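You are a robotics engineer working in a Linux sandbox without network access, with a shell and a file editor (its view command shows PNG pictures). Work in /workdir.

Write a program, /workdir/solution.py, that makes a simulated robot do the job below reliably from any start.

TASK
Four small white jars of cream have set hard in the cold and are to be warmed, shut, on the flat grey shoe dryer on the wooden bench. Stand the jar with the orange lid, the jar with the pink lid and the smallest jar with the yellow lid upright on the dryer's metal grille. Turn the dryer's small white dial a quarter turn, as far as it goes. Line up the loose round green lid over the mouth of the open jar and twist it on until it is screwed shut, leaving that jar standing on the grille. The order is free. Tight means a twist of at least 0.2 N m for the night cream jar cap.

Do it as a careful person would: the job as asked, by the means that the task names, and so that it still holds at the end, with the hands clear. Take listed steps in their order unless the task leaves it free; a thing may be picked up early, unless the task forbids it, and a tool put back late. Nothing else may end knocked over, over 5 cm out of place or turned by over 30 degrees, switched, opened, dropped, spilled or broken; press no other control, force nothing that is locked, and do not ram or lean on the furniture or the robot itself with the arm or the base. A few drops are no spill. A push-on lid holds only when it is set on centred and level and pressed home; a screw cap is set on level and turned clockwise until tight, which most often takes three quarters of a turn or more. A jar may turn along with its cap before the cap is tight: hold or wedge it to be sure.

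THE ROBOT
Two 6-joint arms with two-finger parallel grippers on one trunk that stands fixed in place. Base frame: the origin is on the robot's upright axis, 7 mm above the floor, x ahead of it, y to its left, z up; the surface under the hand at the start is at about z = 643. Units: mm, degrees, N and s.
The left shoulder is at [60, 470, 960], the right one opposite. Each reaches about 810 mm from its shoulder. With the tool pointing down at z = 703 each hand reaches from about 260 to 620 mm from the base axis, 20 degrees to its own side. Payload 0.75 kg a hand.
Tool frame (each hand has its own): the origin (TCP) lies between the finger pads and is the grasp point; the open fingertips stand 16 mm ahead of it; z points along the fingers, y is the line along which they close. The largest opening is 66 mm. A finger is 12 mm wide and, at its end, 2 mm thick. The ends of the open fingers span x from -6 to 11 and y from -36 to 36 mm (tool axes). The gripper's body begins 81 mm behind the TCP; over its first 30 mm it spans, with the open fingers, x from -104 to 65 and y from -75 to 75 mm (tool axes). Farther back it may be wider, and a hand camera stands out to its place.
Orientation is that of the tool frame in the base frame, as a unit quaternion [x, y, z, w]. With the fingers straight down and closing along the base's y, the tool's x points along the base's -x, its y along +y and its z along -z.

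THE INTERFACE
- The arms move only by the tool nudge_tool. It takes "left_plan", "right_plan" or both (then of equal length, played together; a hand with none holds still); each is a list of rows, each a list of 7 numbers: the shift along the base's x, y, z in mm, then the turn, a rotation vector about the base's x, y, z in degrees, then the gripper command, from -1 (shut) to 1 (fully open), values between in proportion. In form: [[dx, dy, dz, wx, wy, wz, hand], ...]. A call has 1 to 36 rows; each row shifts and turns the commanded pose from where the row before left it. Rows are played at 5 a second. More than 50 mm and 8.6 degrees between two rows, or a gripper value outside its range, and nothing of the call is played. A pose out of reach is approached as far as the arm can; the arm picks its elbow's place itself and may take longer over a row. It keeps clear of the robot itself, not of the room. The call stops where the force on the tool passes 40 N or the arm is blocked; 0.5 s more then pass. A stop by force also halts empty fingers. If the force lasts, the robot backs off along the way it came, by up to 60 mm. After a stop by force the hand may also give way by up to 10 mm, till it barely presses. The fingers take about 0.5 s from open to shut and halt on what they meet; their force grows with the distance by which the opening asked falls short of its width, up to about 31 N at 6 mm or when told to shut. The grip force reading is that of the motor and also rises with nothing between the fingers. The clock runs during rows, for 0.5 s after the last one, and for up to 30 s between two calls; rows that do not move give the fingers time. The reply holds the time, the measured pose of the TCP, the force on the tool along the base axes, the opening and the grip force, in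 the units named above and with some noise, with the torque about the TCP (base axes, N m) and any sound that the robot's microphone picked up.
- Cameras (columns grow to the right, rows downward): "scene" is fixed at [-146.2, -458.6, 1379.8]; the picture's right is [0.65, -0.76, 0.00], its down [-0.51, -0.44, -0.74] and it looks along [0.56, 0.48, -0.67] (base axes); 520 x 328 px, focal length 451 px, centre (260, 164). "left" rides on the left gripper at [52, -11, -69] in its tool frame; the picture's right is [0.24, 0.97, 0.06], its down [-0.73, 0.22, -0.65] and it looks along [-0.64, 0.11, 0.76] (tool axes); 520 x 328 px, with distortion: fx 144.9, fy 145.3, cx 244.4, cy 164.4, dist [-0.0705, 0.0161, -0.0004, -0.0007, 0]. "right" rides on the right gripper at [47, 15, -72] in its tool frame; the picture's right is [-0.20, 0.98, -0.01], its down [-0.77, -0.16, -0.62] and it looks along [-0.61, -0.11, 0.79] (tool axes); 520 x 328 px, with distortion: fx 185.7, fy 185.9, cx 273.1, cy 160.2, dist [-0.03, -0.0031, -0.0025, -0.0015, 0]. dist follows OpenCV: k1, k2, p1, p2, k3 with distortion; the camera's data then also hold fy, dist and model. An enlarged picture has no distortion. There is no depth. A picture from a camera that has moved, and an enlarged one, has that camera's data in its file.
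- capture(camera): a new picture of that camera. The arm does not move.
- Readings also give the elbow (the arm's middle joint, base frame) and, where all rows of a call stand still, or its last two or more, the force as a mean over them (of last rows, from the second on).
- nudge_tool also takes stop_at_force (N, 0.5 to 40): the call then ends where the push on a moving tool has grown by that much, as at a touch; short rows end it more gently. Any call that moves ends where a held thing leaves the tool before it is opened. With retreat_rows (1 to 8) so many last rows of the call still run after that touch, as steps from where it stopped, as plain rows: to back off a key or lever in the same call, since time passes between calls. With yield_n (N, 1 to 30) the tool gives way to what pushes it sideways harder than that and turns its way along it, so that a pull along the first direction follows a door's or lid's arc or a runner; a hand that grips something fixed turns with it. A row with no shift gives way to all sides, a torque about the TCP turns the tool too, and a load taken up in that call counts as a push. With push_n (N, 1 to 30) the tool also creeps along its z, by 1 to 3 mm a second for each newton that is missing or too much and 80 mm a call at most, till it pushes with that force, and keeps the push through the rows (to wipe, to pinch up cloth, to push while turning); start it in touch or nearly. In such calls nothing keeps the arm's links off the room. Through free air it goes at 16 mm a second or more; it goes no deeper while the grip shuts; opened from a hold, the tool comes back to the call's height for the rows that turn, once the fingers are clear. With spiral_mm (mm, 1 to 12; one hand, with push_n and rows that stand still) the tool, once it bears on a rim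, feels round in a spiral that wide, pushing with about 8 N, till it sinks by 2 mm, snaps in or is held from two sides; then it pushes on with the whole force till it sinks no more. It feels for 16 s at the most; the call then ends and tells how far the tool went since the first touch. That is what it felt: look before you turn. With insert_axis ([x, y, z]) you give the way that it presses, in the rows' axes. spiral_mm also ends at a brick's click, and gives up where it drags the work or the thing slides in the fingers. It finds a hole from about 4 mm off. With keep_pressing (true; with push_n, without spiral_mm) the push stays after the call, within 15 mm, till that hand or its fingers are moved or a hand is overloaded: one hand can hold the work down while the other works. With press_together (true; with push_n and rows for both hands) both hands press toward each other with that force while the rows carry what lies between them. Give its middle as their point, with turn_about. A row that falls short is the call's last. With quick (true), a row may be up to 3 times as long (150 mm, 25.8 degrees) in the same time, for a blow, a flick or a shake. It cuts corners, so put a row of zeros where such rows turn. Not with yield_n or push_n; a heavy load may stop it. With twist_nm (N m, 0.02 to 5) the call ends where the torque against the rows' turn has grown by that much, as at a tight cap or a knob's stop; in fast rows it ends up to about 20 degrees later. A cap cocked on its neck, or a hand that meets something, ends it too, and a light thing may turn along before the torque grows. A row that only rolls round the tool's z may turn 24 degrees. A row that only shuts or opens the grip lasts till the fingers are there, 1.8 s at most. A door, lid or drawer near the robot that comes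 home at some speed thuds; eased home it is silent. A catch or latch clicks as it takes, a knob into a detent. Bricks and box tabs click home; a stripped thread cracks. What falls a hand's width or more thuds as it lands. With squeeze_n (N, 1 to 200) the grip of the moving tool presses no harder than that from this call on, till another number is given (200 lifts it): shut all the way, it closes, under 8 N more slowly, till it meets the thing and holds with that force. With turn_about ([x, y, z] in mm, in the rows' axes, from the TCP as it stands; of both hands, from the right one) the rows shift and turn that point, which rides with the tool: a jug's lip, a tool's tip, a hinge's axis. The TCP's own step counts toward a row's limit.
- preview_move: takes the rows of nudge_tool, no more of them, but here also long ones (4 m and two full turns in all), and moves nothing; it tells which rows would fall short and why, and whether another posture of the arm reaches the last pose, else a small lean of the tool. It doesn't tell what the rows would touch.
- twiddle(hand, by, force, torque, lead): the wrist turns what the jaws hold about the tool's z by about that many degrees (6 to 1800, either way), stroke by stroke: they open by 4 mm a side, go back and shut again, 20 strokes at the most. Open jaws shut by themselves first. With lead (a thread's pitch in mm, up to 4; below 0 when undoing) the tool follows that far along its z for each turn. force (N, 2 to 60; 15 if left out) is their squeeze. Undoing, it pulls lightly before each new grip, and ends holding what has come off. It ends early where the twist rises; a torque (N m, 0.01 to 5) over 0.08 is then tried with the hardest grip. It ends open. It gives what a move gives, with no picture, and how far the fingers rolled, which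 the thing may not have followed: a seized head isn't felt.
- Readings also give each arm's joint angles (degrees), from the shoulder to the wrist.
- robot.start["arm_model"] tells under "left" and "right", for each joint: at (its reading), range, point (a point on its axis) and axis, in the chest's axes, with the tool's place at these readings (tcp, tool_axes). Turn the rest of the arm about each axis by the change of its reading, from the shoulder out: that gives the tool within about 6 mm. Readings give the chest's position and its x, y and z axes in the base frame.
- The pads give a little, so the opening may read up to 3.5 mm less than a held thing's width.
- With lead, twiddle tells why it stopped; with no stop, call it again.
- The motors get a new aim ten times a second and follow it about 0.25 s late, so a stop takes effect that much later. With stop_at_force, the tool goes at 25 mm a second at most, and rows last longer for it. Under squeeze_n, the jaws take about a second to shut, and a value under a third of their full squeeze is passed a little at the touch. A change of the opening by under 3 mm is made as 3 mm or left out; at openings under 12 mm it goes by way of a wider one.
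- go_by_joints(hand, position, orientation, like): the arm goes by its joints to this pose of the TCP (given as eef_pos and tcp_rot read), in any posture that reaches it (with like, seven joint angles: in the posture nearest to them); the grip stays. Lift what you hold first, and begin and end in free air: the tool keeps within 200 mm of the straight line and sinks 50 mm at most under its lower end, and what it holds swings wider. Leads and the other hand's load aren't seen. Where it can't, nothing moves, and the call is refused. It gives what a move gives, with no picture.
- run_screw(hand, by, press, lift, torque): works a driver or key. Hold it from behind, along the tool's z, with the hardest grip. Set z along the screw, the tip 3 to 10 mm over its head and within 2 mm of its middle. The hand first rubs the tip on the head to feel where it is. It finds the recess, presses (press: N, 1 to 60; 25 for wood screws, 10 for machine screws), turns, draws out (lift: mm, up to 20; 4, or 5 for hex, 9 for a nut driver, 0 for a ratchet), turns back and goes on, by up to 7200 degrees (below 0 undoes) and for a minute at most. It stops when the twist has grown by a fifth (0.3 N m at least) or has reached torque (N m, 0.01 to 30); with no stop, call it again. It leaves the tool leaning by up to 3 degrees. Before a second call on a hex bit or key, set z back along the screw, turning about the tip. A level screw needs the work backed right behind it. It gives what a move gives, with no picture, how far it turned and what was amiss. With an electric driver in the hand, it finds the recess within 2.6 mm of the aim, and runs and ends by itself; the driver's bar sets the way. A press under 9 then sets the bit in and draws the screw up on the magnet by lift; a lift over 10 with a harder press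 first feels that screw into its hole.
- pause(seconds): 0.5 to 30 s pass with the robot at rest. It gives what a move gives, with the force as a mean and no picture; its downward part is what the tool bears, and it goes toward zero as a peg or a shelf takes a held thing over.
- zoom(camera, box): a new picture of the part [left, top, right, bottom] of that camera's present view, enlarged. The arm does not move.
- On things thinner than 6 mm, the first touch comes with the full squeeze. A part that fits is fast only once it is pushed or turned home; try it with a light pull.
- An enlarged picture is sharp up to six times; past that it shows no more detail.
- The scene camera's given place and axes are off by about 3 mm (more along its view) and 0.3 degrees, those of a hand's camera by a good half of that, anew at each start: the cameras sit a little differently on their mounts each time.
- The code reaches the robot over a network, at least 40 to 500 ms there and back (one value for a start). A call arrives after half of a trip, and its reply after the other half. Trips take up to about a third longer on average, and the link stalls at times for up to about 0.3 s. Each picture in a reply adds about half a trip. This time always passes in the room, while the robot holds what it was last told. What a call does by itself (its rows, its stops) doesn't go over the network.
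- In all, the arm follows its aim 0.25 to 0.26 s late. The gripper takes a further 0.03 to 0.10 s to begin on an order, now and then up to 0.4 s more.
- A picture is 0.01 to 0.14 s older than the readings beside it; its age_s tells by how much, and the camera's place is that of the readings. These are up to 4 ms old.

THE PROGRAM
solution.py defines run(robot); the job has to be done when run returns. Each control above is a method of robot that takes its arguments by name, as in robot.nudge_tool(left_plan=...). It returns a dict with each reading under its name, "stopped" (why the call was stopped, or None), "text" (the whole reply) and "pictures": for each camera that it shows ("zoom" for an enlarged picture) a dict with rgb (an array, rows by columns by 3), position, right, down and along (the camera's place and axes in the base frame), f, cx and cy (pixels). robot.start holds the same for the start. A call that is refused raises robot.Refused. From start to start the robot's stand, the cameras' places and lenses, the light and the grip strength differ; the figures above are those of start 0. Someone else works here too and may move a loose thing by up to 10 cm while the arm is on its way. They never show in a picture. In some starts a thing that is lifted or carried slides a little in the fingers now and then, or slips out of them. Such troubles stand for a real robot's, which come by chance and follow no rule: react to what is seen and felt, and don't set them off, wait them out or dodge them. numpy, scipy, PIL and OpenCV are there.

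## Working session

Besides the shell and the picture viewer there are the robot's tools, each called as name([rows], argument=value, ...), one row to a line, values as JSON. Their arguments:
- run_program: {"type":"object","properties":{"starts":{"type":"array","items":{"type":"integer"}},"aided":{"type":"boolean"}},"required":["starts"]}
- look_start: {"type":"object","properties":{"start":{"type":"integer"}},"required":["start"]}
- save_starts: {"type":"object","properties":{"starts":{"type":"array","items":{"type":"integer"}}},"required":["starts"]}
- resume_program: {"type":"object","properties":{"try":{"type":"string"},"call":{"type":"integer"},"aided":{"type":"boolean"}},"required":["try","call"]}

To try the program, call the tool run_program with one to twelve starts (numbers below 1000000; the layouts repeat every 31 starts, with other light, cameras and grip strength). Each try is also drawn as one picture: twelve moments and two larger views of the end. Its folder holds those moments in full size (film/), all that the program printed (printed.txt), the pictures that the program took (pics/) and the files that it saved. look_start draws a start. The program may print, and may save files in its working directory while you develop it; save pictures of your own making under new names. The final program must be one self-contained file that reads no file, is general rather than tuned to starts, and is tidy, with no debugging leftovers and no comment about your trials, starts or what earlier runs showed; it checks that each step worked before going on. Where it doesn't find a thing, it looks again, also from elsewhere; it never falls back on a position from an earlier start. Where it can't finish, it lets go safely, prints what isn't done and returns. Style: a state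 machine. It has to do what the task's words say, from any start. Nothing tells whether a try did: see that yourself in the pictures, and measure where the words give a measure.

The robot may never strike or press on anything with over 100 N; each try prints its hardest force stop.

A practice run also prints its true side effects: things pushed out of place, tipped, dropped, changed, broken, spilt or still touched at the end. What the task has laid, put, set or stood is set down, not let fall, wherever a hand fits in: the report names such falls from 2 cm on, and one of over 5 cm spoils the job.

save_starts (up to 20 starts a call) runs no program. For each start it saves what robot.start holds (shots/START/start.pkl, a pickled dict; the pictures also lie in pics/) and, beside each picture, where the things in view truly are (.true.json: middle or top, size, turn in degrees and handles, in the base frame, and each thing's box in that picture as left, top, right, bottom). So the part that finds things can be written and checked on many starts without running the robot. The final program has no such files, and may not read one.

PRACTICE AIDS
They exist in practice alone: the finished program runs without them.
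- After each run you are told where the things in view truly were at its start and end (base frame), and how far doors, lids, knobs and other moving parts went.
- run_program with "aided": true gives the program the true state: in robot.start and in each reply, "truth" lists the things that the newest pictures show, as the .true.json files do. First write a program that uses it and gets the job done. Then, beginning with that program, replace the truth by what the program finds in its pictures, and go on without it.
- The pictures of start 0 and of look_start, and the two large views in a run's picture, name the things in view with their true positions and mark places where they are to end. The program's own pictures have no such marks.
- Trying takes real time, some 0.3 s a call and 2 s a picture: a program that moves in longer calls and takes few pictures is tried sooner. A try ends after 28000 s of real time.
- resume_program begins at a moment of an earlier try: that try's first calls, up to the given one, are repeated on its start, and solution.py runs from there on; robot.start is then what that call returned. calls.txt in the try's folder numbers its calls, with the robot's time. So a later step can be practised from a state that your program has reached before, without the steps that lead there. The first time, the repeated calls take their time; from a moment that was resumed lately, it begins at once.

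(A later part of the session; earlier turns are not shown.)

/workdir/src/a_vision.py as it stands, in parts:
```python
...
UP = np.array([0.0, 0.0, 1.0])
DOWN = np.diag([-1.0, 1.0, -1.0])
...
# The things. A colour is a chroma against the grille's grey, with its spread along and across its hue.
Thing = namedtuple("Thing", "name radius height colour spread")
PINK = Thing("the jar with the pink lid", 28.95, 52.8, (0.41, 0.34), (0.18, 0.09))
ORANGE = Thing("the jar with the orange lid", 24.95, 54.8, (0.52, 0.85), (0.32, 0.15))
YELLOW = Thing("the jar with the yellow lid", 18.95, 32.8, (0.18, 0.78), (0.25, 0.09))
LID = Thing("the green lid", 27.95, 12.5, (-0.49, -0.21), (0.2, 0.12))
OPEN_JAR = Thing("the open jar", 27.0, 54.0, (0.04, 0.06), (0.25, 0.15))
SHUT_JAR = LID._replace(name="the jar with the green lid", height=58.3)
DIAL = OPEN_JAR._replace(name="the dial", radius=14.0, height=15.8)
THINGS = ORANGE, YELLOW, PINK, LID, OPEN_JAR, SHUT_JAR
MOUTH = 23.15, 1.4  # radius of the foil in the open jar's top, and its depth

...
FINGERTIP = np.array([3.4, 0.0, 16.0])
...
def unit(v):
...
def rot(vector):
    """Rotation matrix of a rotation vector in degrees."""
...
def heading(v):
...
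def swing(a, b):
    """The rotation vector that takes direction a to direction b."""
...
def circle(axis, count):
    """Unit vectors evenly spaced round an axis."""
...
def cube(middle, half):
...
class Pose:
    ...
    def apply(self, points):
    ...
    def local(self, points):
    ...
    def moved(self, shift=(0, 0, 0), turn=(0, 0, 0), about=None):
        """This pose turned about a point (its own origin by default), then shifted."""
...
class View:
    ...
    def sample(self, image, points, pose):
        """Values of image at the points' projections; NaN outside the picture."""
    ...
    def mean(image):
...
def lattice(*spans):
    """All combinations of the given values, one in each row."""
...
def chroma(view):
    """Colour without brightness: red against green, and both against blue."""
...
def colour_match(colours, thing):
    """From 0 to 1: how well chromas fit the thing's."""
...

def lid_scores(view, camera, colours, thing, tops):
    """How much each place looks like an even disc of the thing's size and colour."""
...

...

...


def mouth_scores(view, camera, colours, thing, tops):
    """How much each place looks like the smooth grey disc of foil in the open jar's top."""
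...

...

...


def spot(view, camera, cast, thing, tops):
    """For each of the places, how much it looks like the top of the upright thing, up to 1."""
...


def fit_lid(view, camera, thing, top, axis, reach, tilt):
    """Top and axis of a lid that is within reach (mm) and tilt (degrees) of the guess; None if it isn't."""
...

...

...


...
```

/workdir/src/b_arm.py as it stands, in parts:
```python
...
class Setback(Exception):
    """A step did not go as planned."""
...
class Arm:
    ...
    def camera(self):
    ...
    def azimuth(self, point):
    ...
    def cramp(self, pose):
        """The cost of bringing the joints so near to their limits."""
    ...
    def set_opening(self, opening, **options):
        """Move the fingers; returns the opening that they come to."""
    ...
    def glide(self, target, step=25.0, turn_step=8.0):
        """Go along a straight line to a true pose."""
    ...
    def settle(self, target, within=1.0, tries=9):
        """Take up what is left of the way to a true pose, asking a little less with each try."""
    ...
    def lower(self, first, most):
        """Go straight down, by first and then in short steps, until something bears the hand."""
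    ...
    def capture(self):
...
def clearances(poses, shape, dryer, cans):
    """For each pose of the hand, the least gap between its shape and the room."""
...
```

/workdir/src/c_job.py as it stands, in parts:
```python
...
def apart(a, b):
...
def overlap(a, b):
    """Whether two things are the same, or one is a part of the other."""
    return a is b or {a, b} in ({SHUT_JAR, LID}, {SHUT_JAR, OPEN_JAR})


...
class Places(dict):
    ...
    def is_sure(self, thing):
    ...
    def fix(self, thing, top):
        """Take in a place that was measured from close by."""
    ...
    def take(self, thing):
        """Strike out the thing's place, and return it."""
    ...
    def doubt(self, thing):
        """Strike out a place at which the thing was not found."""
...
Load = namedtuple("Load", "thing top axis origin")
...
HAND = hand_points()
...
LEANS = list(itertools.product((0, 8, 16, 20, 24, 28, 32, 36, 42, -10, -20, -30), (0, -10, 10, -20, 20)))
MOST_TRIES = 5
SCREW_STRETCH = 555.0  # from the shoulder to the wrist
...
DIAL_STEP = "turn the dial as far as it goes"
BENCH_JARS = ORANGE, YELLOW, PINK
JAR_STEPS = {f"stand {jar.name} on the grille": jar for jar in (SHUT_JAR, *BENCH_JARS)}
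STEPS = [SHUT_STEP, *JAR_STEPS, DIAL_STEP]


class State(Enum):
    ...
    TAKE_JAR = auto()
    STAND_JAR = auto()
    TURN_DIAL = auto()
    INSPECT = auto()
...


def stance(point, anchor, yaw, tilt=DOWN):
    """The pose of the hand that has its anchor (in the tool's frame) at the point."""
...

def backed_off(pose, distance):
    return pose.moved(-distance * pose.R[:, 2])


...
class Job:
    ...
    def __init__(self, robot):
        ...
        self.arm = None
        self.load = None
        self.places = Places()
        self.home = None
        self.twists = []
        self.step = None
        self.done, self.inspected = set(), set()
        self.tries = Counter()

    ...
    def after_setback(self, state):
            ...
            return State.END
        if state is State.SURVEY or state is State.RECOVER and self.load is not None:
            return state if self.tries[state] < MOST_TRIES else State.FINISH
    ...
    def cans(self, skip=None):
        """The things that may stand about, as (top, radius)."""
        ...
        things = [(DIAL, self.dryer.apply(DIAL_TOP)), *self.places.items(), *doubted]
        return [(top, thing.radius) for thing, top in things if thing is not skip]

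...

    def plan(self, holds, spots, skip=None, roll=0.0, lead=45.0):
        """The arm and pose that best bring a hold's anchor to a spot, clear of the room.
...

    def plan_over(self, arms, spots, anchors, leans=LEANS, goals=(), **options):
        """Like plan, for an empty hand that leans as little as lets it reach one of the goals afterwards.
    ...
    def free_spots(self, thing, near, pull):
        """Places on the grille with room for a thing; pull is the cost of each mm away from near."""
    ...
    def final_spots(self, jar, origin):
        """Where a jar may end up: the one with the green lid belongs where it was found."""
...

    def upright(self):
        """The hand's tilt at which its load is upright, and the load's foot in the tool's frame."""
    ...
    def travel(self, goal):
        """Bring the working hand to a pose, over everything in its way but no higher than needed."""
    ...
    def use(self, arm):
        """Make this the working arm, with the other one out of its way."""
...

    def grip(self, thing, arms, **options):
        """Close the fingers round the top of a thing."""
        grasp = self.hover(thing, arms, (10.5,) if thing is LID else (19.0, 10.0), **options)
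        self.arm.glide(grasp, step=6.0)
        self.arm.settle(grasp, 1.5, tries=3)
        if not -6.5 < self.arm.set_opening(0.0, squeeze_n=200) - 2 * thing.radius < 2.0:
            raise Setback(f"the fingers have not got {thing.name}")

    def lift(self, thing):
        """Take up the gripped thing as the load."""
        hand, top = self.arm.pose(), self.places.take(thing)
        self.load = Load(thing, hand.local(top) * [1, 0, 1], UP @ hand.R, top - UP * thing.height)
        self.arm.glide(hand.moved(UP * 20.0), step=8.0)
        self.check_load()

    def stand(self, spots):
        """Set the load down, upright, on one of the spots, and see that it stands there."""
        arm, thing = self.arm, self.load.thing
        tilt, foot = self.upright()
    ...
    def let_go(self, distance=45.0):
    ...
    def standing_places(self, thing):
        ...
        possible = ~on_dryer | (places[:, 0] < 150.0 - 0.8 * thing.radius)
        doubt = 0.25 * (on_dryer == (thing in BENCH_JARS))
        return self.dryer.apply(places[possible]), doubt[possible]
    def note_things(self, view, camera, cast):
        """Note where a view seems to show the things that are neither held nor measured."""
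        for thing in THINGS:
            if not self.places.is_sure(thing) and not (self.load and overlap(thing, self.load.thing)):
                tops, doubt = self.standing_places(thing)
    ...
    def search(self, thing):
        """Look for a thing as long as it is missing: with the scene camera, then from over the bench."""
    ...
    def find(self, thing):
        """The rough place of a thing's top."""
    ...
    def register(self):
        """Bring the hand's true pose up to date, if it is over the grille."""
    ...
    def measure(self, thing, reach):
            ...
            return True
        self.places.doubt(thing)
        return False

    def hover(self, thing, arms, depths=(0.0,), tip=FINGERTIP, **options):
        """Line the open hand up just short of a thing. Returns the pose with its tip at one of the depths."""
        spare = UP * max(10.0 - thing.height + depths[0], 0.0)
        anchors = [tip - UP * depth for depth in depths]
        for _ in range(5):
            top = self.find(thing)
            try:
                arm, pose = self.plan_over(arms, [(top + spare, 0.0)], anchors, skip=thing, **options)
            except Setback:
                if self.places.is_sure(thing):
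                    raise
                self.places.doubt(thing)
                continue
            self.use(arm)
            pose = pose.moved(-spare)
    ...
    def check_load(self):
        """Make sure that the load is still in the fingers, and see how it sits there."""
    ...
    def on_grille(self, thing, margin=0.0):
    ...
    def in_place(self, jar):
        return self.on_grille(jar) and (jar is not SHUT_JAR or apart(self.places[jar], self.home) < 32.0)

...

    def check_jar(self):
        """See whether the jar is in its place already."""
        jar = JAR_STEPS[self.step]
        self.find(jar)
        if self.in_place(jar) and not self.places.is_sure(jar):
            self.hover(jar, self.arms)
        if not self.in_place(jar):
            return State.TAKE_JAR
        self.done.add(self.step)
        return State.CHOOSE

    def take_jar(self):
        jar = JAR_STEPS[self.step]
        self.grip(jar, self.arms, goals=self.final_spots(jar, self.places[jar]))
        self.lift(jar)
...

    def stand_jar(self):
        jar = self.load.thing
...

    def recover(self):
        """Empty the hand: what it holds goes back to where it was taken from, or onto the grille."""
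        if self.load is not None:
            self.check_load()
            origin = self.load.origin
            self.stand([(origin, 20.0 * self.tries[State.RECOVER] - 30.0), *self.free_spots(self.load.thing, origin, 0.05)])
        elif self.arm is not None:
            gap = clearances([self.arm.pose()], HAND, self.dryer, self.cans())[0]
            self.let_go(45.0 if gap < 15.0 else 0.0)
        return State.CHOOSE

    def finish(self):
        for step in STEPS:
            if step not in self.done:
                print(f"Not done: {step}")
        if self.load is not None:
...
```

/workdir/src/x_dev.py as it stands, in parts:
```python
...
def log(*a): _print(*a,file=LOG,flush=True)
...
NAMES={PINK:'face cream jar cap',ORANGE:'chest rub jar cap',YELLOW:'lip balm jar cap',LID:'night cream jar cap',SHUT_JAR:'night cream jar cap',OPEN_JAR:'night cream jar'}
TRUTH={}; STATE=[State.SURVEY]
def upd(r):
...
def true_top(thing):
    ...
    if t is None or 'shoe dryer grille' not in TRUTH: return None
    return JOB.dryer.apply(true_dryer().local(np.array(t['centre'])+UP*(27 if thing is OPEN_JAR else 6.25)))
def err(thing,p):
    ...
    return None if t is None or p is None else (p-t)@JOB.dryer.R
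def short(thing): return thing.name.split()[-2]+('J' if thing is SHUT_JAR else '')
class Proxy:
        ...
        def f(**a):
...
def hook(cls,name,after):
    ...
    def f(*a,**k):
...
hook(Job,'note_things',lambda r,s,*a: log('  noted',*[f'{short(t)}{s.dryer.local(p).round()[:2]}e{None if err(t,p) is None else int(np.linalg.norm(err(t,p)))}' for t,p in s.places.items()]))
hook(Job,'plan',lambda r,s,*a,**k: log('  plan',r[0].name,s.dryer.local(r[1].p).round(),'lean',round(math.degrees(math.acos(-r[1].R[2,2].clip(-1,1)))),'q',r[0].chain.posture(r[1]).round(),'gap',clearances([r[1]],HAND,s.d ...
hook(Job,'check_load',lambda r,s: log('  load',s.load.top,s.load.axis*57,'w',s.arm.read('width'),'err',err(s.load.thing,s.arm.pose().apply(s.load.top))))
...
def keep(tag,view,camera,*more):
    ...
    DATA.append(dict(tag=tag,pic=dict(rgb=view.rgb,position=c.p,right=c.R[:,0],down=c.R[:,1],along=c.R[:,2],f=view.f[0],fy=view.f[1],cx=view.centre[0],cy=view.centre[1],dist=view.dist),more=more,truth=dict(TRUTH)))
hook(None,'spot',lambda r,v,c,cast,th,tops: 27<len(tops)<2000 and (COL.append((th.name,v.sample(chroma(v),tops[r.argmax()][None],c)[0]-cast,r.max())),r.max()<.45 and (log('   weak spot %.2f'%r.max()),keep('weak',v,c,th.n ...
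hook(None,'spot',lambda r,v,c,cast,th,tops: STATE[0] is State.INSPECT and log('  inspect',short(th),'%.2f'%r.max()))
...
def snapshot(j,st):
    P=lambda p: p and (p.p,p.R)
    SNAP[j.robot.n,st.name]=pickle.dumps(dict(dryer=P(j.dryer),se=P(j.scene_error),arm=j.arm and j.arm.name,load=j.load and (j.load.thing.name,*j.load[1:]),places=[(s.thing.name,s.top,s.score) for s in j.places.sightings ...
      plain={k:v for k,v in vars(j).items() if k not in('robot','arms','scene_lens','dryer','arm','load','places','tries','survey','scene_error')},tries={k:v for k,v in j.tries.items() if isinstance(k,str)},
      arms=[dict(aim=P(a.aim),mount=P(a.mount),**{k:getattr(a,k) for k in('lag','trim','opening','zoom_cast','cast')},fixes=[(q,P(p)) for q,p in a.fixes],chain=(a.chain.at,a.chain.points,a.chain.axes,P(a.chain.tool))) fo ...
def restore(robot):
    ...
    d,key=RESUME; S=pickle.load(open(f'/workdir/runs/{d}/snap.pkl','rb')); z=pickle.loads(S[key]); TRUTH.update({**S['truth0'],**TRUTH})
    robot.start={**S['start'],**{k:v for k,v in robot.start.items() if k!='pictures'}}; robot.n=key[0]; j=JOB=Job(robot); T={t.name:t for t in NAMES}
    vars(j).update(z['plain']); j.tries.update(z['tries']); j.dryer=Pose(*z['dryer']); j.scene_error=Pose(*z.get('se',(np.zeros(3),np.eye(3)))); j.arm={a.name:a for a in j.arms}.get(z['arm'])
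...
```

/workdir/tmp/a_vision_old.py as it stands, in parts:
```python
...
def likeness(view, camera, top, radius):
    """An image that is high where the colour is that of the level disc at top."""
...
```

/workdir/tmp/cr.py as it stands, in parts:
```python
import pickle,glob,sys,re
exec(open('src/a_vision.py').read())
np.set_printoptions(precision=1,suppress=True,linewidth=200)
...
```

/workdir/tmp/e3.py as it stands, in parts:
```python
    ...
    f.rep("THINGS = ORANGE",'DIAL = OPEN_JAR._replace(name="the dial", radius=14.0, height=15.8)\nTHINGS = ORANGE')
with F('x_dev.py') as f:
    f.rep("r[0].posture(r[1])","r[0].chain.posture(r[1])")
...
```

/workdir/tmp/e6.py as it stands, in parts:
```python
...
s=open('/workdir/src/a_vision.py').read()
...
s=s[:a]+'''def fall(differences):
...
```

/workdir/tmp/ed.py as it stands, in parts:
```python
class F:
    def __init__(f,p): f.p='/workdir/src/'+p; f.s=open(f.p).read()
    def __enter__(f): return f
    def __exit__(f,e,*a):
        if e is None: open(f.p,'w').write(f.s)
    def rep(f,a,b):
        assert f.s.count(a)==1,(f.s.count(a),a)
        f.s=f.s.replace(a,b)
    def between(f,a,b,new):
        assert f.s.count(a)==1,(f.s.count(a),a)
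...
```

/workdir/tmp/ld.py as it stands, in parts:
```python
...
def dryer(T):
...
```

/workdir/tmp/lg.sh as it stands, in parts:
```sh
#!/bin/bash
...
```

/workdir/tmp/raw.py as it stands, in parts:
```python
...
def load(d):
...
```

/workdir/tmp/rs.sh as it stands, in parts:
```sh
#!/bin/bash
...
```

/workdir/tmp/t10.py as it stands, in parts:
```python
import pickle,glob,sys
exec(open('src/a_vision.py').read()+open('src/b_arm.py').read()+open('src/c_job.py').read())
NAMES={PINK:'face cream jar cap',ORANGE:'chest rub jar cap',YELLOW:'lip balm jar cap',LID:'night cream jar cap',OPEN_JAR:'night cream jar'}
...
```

View /workdir/tmp/g.png

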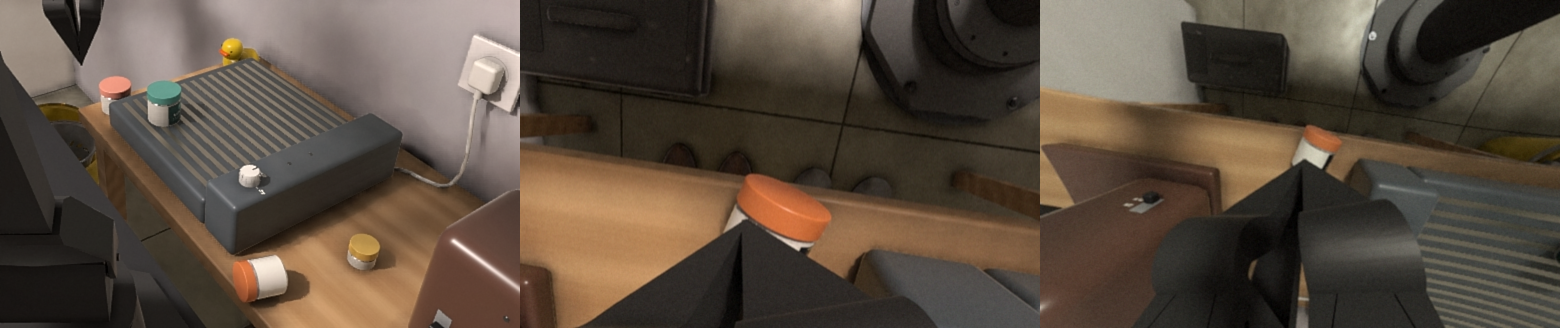

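```bash
cd /workdir/tmp; cat > e1.py <<'E'
from ed import F
with F('a_vision.py') as f:
    f.rep('''Thing = namedtuple("Thing", "name radius height colour spread")''','''Thing = namedtuple("Thing", "name radius height colour spread length", defaults=[0.0])''')
    f.rep('''THINGS = ORANGE, YELLOW, PINK, LID, OPEN_JAR, SHUT_JAR
''','''BENCH_JARS = ORANGE, YELLOW, PINK
THINGS = *BENCH_JARS, LID, OPEN_JAR, SHUT_JAR
# A jar on its side has a length, and the middle of its lid counts as its top.
LYING = {jar: jar._replace(height=jar.radius, length=jar.height) for jar in (SHUT_JAR, *BENCH_JARS)}
''')
    f.between('def lid_scores(','def mouth_scores','''def likeness(colours, own):
    """From 0 to 1: how well each row of chromas fits its own one."""
    distance = np.linalg.norm(colours - own[..., None, :], axis=-1)
    return np.exp(-0.5 * (distance / (0.06 + 0.14 * np.linalg.norm(own, axis=-1, keepdims=True))) ** 2)


def lid_scores(view, camera, colours, thing, tops):
    """How much each place looks like an even disc of the thing's size and colour."""
    around = circle(UP, 20)
    disc = np.vstack([around * 0.8, around[::2] * 0.45]) * thing.radius
    inside = view.sample(colours, tops[:, None] + disc, camera)
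    own = np.median(np.nan_to_num(inside), 1)
    near_side = (camera.p - tops) @ around.T > 0
    rim = view.sample(colours, tops[:, None] + around * (thing.radius + 5) - (near_side * LID.height)[..., None] * UP, camera)
    contrast = np.nan_to_num(likeness(inside, own)).mean(1) - np.nan_to_num(likeness(rim, own), nan=0.5).mean(1)
    return np.sqrt(colour_match(own, thing)) * contrast


''')
    f.between('def spot(view','def fit_lid','''def ray_depths(eye, rays, middles, axes, radius, ends):
    """For each cylinder, how far each ray goes before it meets it; infinite where it doesn't."""
    origins = eye - middles
    along, slope = (origins * axes).sum(1, keepdims=True), axes @ rays.T + 1e-9
    a, b = 1.0 - slope ** 2, origins @ rays.T - along * slope
    root = np.sqrt((b * b - a * ((origins ** 2).sum(1, keepdims=True) - along ** 2 - radius ** 2)).clip(0))
    faces = np.array([(end - along) / slope for end in ends])
    enter, leave = np.maximum((-b - root) / a, faces.min(0)), np.minimum((root - b) / a, faces.max(0))
    return np.where(enter < leave, enter, np.inf)


def fit_lying(view, camera, thing, middle):
    """Fit a jar on its side to the patch of colour at middle. Returns how well, its lid's middle and its axis."""
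    across = circle(unit(middle - camera.p), 4)[:2]
    points = middle + lattice(*[np.linspace(-1.8, 1.8, 44)] * 2) @ across * thing.radius
    rays = (points - camera.p) / np.linalg.norm(points - camera.p, axis=1, keepdims=True)
    colours, blue = chroma(view), np.nan_to_num(view.sample(view.log, points, camera)[:, 2])
    own = np.median(view.sample(colours, cube(middle, 2.5), camera), 0)
    patch = likeness(view.sample(colours, points, camera), own) > 0.45
    white = np.tanh(blue - np.median(blue))
    half, best = LID.height / 2, np.zeros(3)
    for step, turns in ((0.25 * thing.radius, np.arange(0.0, 360.0, 20.0)), (2.0, np.arange(0.0, 360.0, 15.0)),
                        (0.7, np.arange(-10.0, 11.0, 2.5))):
        trials = best + lattice(*[np.arange(-3, 4) * step] * 2, turns)
        middles, axes = middle + trials * [1, 1, 0], rot(trials * UP)[:, :, 0]
        lid = ray_depths(camera.p, rays, middles, axes, thing.radius, (half, -half))
        body = ray_depths(camera.p, rays, middles, axes, thing.radius - 2.0, (-half, half - thing.length))
        shared = ((lid < body) & patch).sum(1) / ((lid < body) | patch).sum(1)
        i = (shared + 0.1 * (body < lid) @ white / (1 + (body < lid).sum(1))).argmax()
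        best = trials[i]
    return shared[i], middles[i], axes[i]


def lying_scores(view, camera, colours, thing, tops):
    """How much the likeliest patches of the thing's colour look like the lid of a jar on its side."""
    own = np.median(np.nan_to_num(view.sample(colours, tops[:, None] + 3.0 * circle(UP, 8), camera)), 1)
    near, far = (likeness(view.sample(colours, tops[:, None] + size * thing.radius * circle(UP, 20), camera), own)
                 for size in (0.45, 1.7))
    blobs = np.sqrt(colour_match(own, thing)) * np.nan_to_num(np.sqrt(near.mean(1)) - 2.0 * far.mean(1))
    scores = np.zeros(len(tops))
    for _ in range(3):
        i = blobs.argmax()
        if blobs[i] > 0.2:
            scores[i] = colour_match(own[i], thing) ** 0.1 * fit_lying(view, camera, thing, tops[i])[0] - 0.35
        blobs[np.linalg.norm(tops - tops[i], axis=1) < 1.5 * thing.radius] = 0.0
    return scores


def spot(view, camera, cast, thing, tops):
    """For each of the places, how much it looks like the top of the thing, up to 1."""
    colours = chroma(view) - cast.astype(np.float32)
    rate = mouth_scores if thing is OPEN_JAR else lying_scores if thing.length else lid_scores
    likely = np.argsort(-colour_match(view.sample(colours, tops, camera), thing))[:20000 if thing is OPEN_JAR else 5000]
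    scores = np.zeros(len(tops))
    scores[likely] = rate(view, camera, colours, thing, tops[likely])
    return scores


''')
with F('c_job.py') as f:
    f.rep('BENCH_JARS = ORANGE, YELLOW, PINK\n','')
    f.rep('for jar in (SHUT_JAR, *BENCH_JARS)}','for jar in LYING}')
    f.rep('''    return a is b or {a, b} in ({SHUT_JAR, LID}, {SHUT_JAR, OPEN_JAR})''','''    return any({a.name, b.name} <= {SHUT_JAR.name, part.name} for part in (LID, OPEN_JAR)) or a.name == b.name''')
    f.rep('MOST_TRIES = 5','MOST_TRIES = 6')
    f.rep('    STAND_JAR = auto()\n','    TAKE_LYING_JAR = auto()\n    LAY_JAR = auto()\n    STAND_JAR = auto()\n')
    f.rep('''        return [(top, thing.radius) for thing, top in things if thing is not skip]''',
          '''        return [(top + UP * min(thing.radius, thing.length), max(thing.radius, thing.length))
                for thing, top in things if not (skip and thing.name == skip.name)]''')
    f.between('    def plan(self, holds','    def plan_over','''    def best_option(self, options, skip=None, lead=45.0):
        """Of the options (cost, arm, poses), the arm and first pose of the best one that is clear of the room.

        Lead is the way over which each pose is approached.
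        """
        least, best = math.inf, None
        for cost, arm, poses in sorted(((cost + max(map(arm.strain, poses)), arm, poses) for cost, arm, poses in options),
                                       key=lambda option: option[0]):
            if cost >= least:
                break
            ends = [backed_off(pose, way) for pose in poses for way in (0.0, lead)]
            gap = clearances(ends, HAND, self.dryer, self.cans(skip)).min()
            cost += np.interp(gap, [0.0, 7.0, 18.0], [90.0, 28.0, 0.0], left=math.inf)
            if cost < least:
                cost += max(arm.cramp(end) for end in ends)
            if cost < least:
                least, best = cost, (arm, poses[0])
        if best is None:
            raise Setback("there is no clear way to bring a hand there")
        return best

    def plan(self, holds, spots, roll=0.0, **options):
        """The arm and pose that best bring a hold's anchor to a spot.

        Spots are (point, cost). Roll is the wanted yaw against the arm's heading.
        """
        return self.best_option([
            (hold.cost + cost + 0.05 * abs(turn - roll), hold.arm, [stance(spot, hold.anchor, hold.arm.azimuth(spot) + turn, hold.tilt)])
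            for hold, (spot, cost), turn in itertools.product(holds, spots, np.arange(-150.0, 151.0, 10.0))], **options)

''')
    f.rep('''def backed_off(pose''','''def side_grasp(middle, axis, lean, way, bank=0.0):
    """The pose that grips the lid of a lying jar, the hand leaning toward the lid's face. Way is 1 or -1."""
    return stance(middle, FINGERTIP - 11.0 * UP, heading(axis), rot([bank, 0, 0]) @ rot([0, lean, 0]) @ DOWN * [way, way, 1])


def backed_off(pose''')
    f.between('    def grip(self','    def stand(self','''    def grip(self, thing, arms, **options):
        """Close the fingers round the top of an upright thing."""
        self.close_on(thing, self.hover(thing, arms, (10.5,) if thing is LID else (19.0, 10.0), **options))

    def close_on(self, thing, grasp):
        self.arm.glide(grasp, step=6.0)
        self.arm.settle(grasp, 1.5, tries=3)
        if not -6.5 < self.arm.set_opening(0.0, squeeze_n=200) - 2 * thing.radius < 2.0:
            raise Setback(f"the fingers have not got {thing.name}")

    def lift(self, thing, axis=UP):
        """Take up the gripped thing as the load."""
        hand, top = self.arm.pose(), self.places.take(thing)
        self.load = Load(thing, hand.local(top) * [1, 0, 1], axis @ hand.R, top - axis * thing.height)
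        self.arm.glide(hand.moved(UP * 20.0), step=8.0)
        self.check_load()

''')
    f.rep('''        for thing in THINGS:
            if not self.places''','''        for thing in (*THINGS, *(LYING[jar] for jar in self.upset if jar in LYING)):
            if not self.places''')
    f.rep('self.done, self.inspected = set(), set()','self.done, self.inspected, self.upset = set(), set(), set()')
    f.rep('''        doubt = 0.25 * (on_dryer == (thing in BENCH_JARS))''','''        doubt = 0.25 * (on_dryer == (thing in BENCH_JARS)) * (thing in THINGS and thing not in self.upset)''')
    f.rep('''        self.places.doubt(thing)
        return False
''','''        self.places.doubt(thing)
        self.upset.add(thing)
        return False

    def measure_lying(self, thing):
        """The middle of the lid and the axis of a jar on its side, from close by."""
        arm, middle = self.arm, self.places[thing]
        middles = middle + lattice(*[np.arange(-40.0, 41.0, 2.0)] * 2, [0.0])
        view = arm.capture()
        scores = spot(view, arm.camera(), arm.cast, thing, middles)
        if scores.max() < 0.33:
            self.places.doubt(thing)
            raise Setback(f"{thing.name} does not lie where it seemed to")
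        _, middle, axis = fit_lying(view, arm.camera(), thing, middles[scores.argmax()])
        self.places.fix(thing, middle)
        return middle, axis
''')
    f.between('    def check_jar(self):','    def take_jar','''    def check_jar(self):
        """See whether the jar lies on its side, or is in its place already."""
        jar = JAR_STEPS[self.step]
        self.search(jar)
        if LYING[jar] in self.places:
            return State.TAKE_LYING_JAR
        if self.in_place(jar) and not self.places.is_sure(jar):
            self.hover(jar, self.arms)
        if not self.in_place(jar):
            return State.TAKE_JAR
        self.done.add(self.step)
        return State.CHOOSE

''')
    f.rep('goals=self.final_spots(jar, self.places[jar]))','goals=self.final_spots(jar, self.find(jar)))')
    f.rep('''    def stand_jar(self):''','''    def take_lying_jar(self):
        """Take a jar on its side by its lid: aslant, so that it can be stood up, or else from above."""
        jar = JAR_STEPS[self.step]
        thing, planned = LYING[jar], None
        arm, grasp = self.plan_over(self.arms, [(self.places[thing], 0.0)], [(0.0, 0.0, 50.0)], skip=thing)
        for _ in range(5):
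            self.use(arm)
            self.travel(backed_off(grasp, 55.0))
            self.register()
            middle, axis = self.measure_lying(thing)
            if planned and apart(middle, planned[0]) < 8.0 and axis @ planned[1] > 0.97:
                break
            planned = middle, axis
            arm, grasp = self.best_option([
                (cost + abs(bank), arm, [side_grasp(middle, axis, lean, way, bank)])
                for arm, (lean, cost), way, bank in itertools.product(self.arms, SIDE_LEANS, (1, -1), range(-30, 31, 10))], thing)
        else:
            raise Setback(f"{jar.name} does not lie still")
        grasp = grasp.moved(middle - planned[0], swing(planned[1], axis), planned[0])
        arm.settle(backed_off(grasp, 25.0))
        self.close_on(jar, grasp)
        self.places.fix(jar, middle + axis * LID.height / 2)
        self.lift(jar, axis)
        return State.STAND_JAR if self.can_stand() else State.LAY_JAR

    def lay_jar(self):
        """Lay the held jar on the grille, turned so that it can be taken aslant."""
        arm, (jar, top, axis, _) = self.arm, self.load
        tilt, centre, options = rot(swing(DOWN @ axis, DOWN @ axis * [1, 1, 0])) @ DOWN, top - axis * jar.height / 2, []
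        for (spot, cost), yaw, way in itertools.product(self.free_spots(jar, self.dryer.p, 0.2), range(0, 360, 15), (1, -1)):
            pose = stance(spot + UP * jar.radius, centre, yaw, tilt)
            options.append((cost, arm, [pose, side_grasp(pose.apply(top), pose.R @ axis, 50.0, way)]))
        pose = self.best_option(options)[1]
        self.travel(pose.moved(UP * 25.0))
        self.register()
        arm.settle(pose.moved(UP * 8.0), 1.5)
        arm.lower(10.0, 30.0)
        self.places.fix(LYING[jar], pose.apply(top))
        self.let_go()
        return State.CHOOSE

    def stand_jar(self):''')
    f.rep('MOST_TRIES = 6','SIDE_LEANS = [(45, 0), (55, 10), (36, 25), *((lean, 70 + abs(lean)) for lean in range(-30, 21, 10))]  # with their costs\nMOST_TRIES = 6')
    f.rep('''    def upright(self):''','''    def can_stand(self):
        """Whether the hand leans little enough when its load is upright."""
        return self.load.axis[2] < -0.5

    def upright(self):''')
    f.rep('''        return self.on_grille(jar) and (''','''        return jar in self.places and self.on_grille(jar) and (''')
    f.rep('''            self.load = None
            raise Setback(f"{thing.name} has slipped out")
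        if thing is OPEN_JAR:
            return''','''            self.upset.add(thing)
            self.let_go(0.0)
            raise Setback(f"{thing.name} has slipped out")
        if thing is OPEN_JAR or unit(arm.mount.p - top) @ axis < 0.2:
            return''')
    f.between('    def recover(self):','    def finish','''    def recover(self):
        """Empty the hand: what it holds goes onto the grille, or else back to where it was taken from."""
        if self.load is not None:
            self.check_load()
            if not self.can_stand():
                return State.LAY_JAR
            thing, origin = self.load.thing, self.load.origin
            back = [] if thing in self.upset else [(origin, 20.0 * self.tries[State.RECOVER] - 30.0)]
            self.stand(back + self.free_spots(thing, origin, 0.05))
        elif self.arm is not None:
            gap = clearances([self.arm.pose()], HAND, self.dryer, self.cans())[0]
            self.let_go(45.0 if gap < 15.0 else 0.0)
        return State.CHOOSE

''')
    f.rep('"""Empty the hand: what it holds goes onto the grille, or else back to where it was taken from."""','"""Empty the hand: what it holds goes back to where it was taken from, or onto the grille."""')
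    f.rep('if state is State.SURVEY or state is State.RECOVER and self.load is not None:','if state is State.SURVEY or state in (State.RECOVER, State.LAY_JAR) and self.load is not None:')
with F('x_dev.py') as f:
    f.rep("TRUTH={};","NAMES.update({LYING[j]:NAMES[j] for j in LYING})\nTRUTH={};")
    f.rep("UP*(27 if thing is OPEN_JAR else 6.25)","UP*(27 if thing is OPEN_JAR else 0 if thing.length else 6.25)")
    f.rep("('J' if thing is SHUT_JAR else '')","('J' if thing is SHUT_JAR else 'L' if thing.length else '')")
    f.rep("hook(Job,'plan',lambda r,s,*a,**k:","hook(Job,'measure_lying',lambda r,s,th: log('  lying',s.dryer.local(r[0]),'err',err(th,r[0]),'dir',round(heading(r[1])),'true',NAMES[th] in TRUTH and round(heading(np.subtract(TRUTH[NAMES[th]]['centre'],TRUTH[NAMES[th][:-4]]['centre'])))))\nhook(None,'spot',lambda r,v,c,cast,th,tops: th.length and (log('   lying spot %.2f'%r.max(),err(th,tops[r.argmax()])),keep('lying',v,c,th.name,cast)))\nhook(Job,'best_option',lambda r,s,o,skip=None,**k:")
    f.rep("s.cans(k.get('skip'))","s.cans(skip)")
    f.rep("27<len(tops)<2000 and","27<len(tops)<2000 and not th.length and")
    f.rep("'survey','scene_error')","'survey','scene_error','upset')")
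    f.rep("places=[(s.thing.name,s.top,s.score) for s in j.places.sightings],","places=[(s.thing.name+'L'*bool(s.thing.length),s.top,s.score) for s in j.places.sightings],upset=[t.name for t in j.upset],")
    f.rep("T={t.name:t for t in NAMES}","T={t.name+'L'*bool(t.length):t for t in NAMES}; j.upset={T[n] for n in z.get('upset',[])}")
E
python3 e1.py; cd ..; bash tmp/rs.sh 035_start30 166 RECOVER
```

```text
(no output)
```

resume_program(try="035_start30", call=166, aided=true)

```text
start 30: the program ran to its end; ended at 526 s after 172 calls; force stops 0; side effects: jar was dropped, not set down; chest rub jar was let fall 6 cm into its place; picture: runs/036_start30/film.png
truly, at the start (base frame, mm): chest rub jar middle [388.0, -384.0, 668.0], turned 180.0 degrees; shoe dryer grille top [506.0, -91.0, 693.0], turned -90.0 degrees; lip balm jar middle [495.0, -406.0, 657.0], turned 168.0 degrees; face cream jar middle [382.0, 98.0, 667.0], turned -167.0 degrees; shoe dryer dial middle [398.0, -277.0, 742.0], turned to 0.0 degrees (shut 0.0, open 90.0); night cream jar middle [411.0, -12.0, 720.0], turned -180.0 degrees; chest rub jar cap middle [388.0, -384.0, 691.0], turned 180.0 degrees; night cream jar cap middle [412.0, -182.0, 699.0], turned -180.0 degrees; face cream jar cap middle [382.0, 98.0, 689.0], turned -167.0 degrees; lip balm jar cap middle [495.0, -406.0, 669.0], turned 168.0 degrees; shoe dryer middle [507.0, -126.0, 688.0], turned -90.0 degrees; shoe polisher switch middle [418.0, -562.0, 733.0], slid to -0.0 (shut 0.0, open 12.0); shoe dryer plug middle [732.0, -369.0, 843.0], turned -90.0 degrees; shoe polisher middle [496.0, -661.0, 743.0], turned -90.0 degrees; shoe dryer cord middle [707.0, -354.0, 699.0]; rubber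 duck middle [659.0, 95.0, 680.0], turned -180.0 degrees
truly, at the end (base frame, mm): chest rub jar middle [465.0, -88.0, 718.0], turned -78.0 degrees; shoe dryer grille top [506.0, -91.0, 693.0], turned -90.0 degrees; lip balm jar middle [401.0, -193.0, 707.0], turned -141.0 degrees; face cream jar middle [501.0, 8.0, 717.0], turned -124.0 degrees; shoe dryer dial middle [398.0, -277.0, 742.0], turned to 90.0 degrees (shut 0.0, open 90.0); night cream jar middle [404.0, -40.0, 720.0], turned 55.0 degrees; lip balm jar cap middle [401.0, -193.0, 719.0], turned -141.0 degrees; night cream jar cap middle [404.0, -40.0, 745.0], turned -101.0 degrees; chest rub jar cap middle [465.0, -88.0, 741.0], turned -78.0 degrees
truly, parts that move: shoe dryer dial turns from 0 (shut) to 90 (open) degrees: 0 at the start, 0 to 90 on the way, 90 at the end; shoe polisher switch slides from 0 (shut) to 12 (open) mm: -0 at the start, -0 to -0 on the way, -0 at the end; polisher brush turns from 0 (shut) to 360 (open) degrees: 0 at the start, 0 to 0 on the way, 0 at the end
RECOVER: the jar with the orange lid has slipped out
the dial stands at 89 degrees
STAND_JAR: stopped in row 8 (right hand): the held thing left the tool; the commanded pose is now the measured one
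RECOVER: the jar with the orange lid has slipped out
```

```bash
cd /workdir; bash tmp/lg.sh 30 | grep -v correct | head -70 | cut -c1-140
```

```text
== RECOVER call 166 t 0 cpu 1
>> RECOVER: the jar with the orange lid has slipped out
== CHECK_JAR call 168 t 254.6 cpu 1
 lying spot 0.57 [0 -3 -0]
 noted greenJ[-52 -103]e1 yellow[315 -15]e3 pink[-186 -126]e3 orangeL[276 -183]e3
== TAKE_LYING_JAR call 172 t 259.5 cpu 2
 plan right [270 -176 24] lean 10 q [23 30 127 -3 31 -11] gap 24.0
 lying spot 0.54 [-2 1 -0]
 lying [275.4 -183.9 -25] err [-0.6 -3.9 -0] dir 165 true 162
 plan right [277 -180 -21] lean 10 q [16 38 127 16 22 21] gap 7.0
 lying spot 0.57 [1.4 -2 -0]
 lying [274.5 -183.2 -25] err [-1.5 -3.2 -0] dir 165 true 162
 shut 48.9 grip 33.2
 load [9.7 -0 6.5] [56.6 -0.2 6.8] w 48.9 err [-4.5 -8.8 -6.9]
== LAY_JAR call 190 t 286.9 cpu 4
 plan right [15 -38 30] lean 7 q [44 58 62 -5 61 -70] gap 14.0
== CHECK_JAR call 203 t 314.0 cpu 6
== TAKE_JAR call 203 t 314.0 cpu 6
 plan right [315 -12 -20] lean 0 q [8 48 97 3 34 2] gap 14.0
 measure yellow [315.4 -16.3 -18.2] err [0.4 -4.3 -0.4]
 measure yellow [315.5 -16.1 -18] err [0.5 -4.1 -0.2]
 shut 36.5 grip 33.0
 load [4 -0.2 -3.1] [0.1 0 -57] w 36.5 err [1.1 -3.6 -1.2]
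== STAND_JAR call 222 t 341.1 cpu 7
 plan right [96 -105 40] lean 0 q [39 39 98 2 41 -18] gap 18.0
 load [4.1 -0.1 -2.9] [0.1 0 -57] w 36.5 err [-1.1 -0.7 -0.1]
 measure yellow [100.6 -106.6 33.1] err [-1.4 -0.6 0.8]
== CHECK_JAR call 234 t 358.6 cpu 8
== TAKE_JAR call 234 t 358.6 cpu 8
 plan left [-182 -126 2] lean 28 q [43 46 99 55 25 -96] gap 22.0
 plan left [-106 -103 103] lean 8 q [54 49 63 -0 60 -0] gap 32.0
 fit_mount failed
 plan left [-100 -111 103] lean 8 q [55 49 63 -2 61 12] gap 30.0
 lying spot 0.00 [10.8 3 -3]
 lying spot 0.18 [10.8 6 3]
 agree -0.44 [-23.9 -3.6 6.5]
 lying spot 0.00 [10.8 3 -3]
 agree 1.31 [-3.9 -3.3 6.5]
 lying spot 0.00 [10.8 3 -3]
 agree -0.20 [16.1 -3.1 6.5]
 lying spot 0.00 [10.8 3 -3]
 measure pink [-190.7 -123 3] err [-1.7 2 0.8]
 measure pink [-190.4 -122.9 2.8] err [-1.4 2.1 0.6]
 shut 55.9 grip 32.8
 load [3.5 0.2 -3.7] [-26.8 -0 -50.3] w 55.9 err [-1.3 2.1 -0.2]
== STAND_JAR call 262 t 397.9 cpu 11
 plan left [-96 -3 61] lean 28 q [46 57 62 0 32 -3] gap 27.0
 load [3.6 0.2 -3.8] [-26.8 -0 -50.3] w 55.9 err [0.2 0.6 -0.3]
 measure pink [-99.1 -6.3 52.6] err [-0.1 -0.3 0.4]
== TURN_DIAL call 275 t 416.9 cpu 11
 plan right [182 -110 63] lean 0 q [29 29 112 3 36 -58] gap 7.0
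 dial [0 0 0] true 0.0
 shut 26.5 grip 13.0
 dial [-0.4 -0.4 -1.4] true 90.0
>> the dial stands at 89 degrees
== CHECK_JAR call 296 t 461.7 cpu 12
== TAKE_LYING_JAR call 296 t 461.7 cpu 12
 plan right [24 -33 75] lean 0 q [40 51 66 3 62 2] gap 37.0
 lying spot 0.51 [-2.1 7.1 -0]
 lying [15.8 -39.8 25] err [-0.2 -1.8 -0] dir -58 true -60
 plan right [17 -39 31] lean 45 q [26 62 65 52 67 -120] gap 13.0
 lying spot 0.48 [-0.1 10.2 -0]
 lying [16.5 -39 25] err [0.5 -1 -0] dir -65 true -60
 shut 49.4 grip 32.8
 load [8.4 -0.5 2.3] [39 -4.7 -41.3] w 49.4 err [4.8 2.4 -8.2]
== STAND_JAR call 312 t 486.5 cpu 14
 plan right [17 -33 61] lean 44 q [55 52 79 -53 53 -57] gap 18.0
 STOP call 313 stopped in row 8 (right hand): the held thing left the tool; the commanded pose is now the measured one
>> STAND_JAR: stopped in row 8 (right hand): the held thing left the tool; the commanded pose is now the measured one
== RECOVER call 313 t 490.4 cpu 15
```

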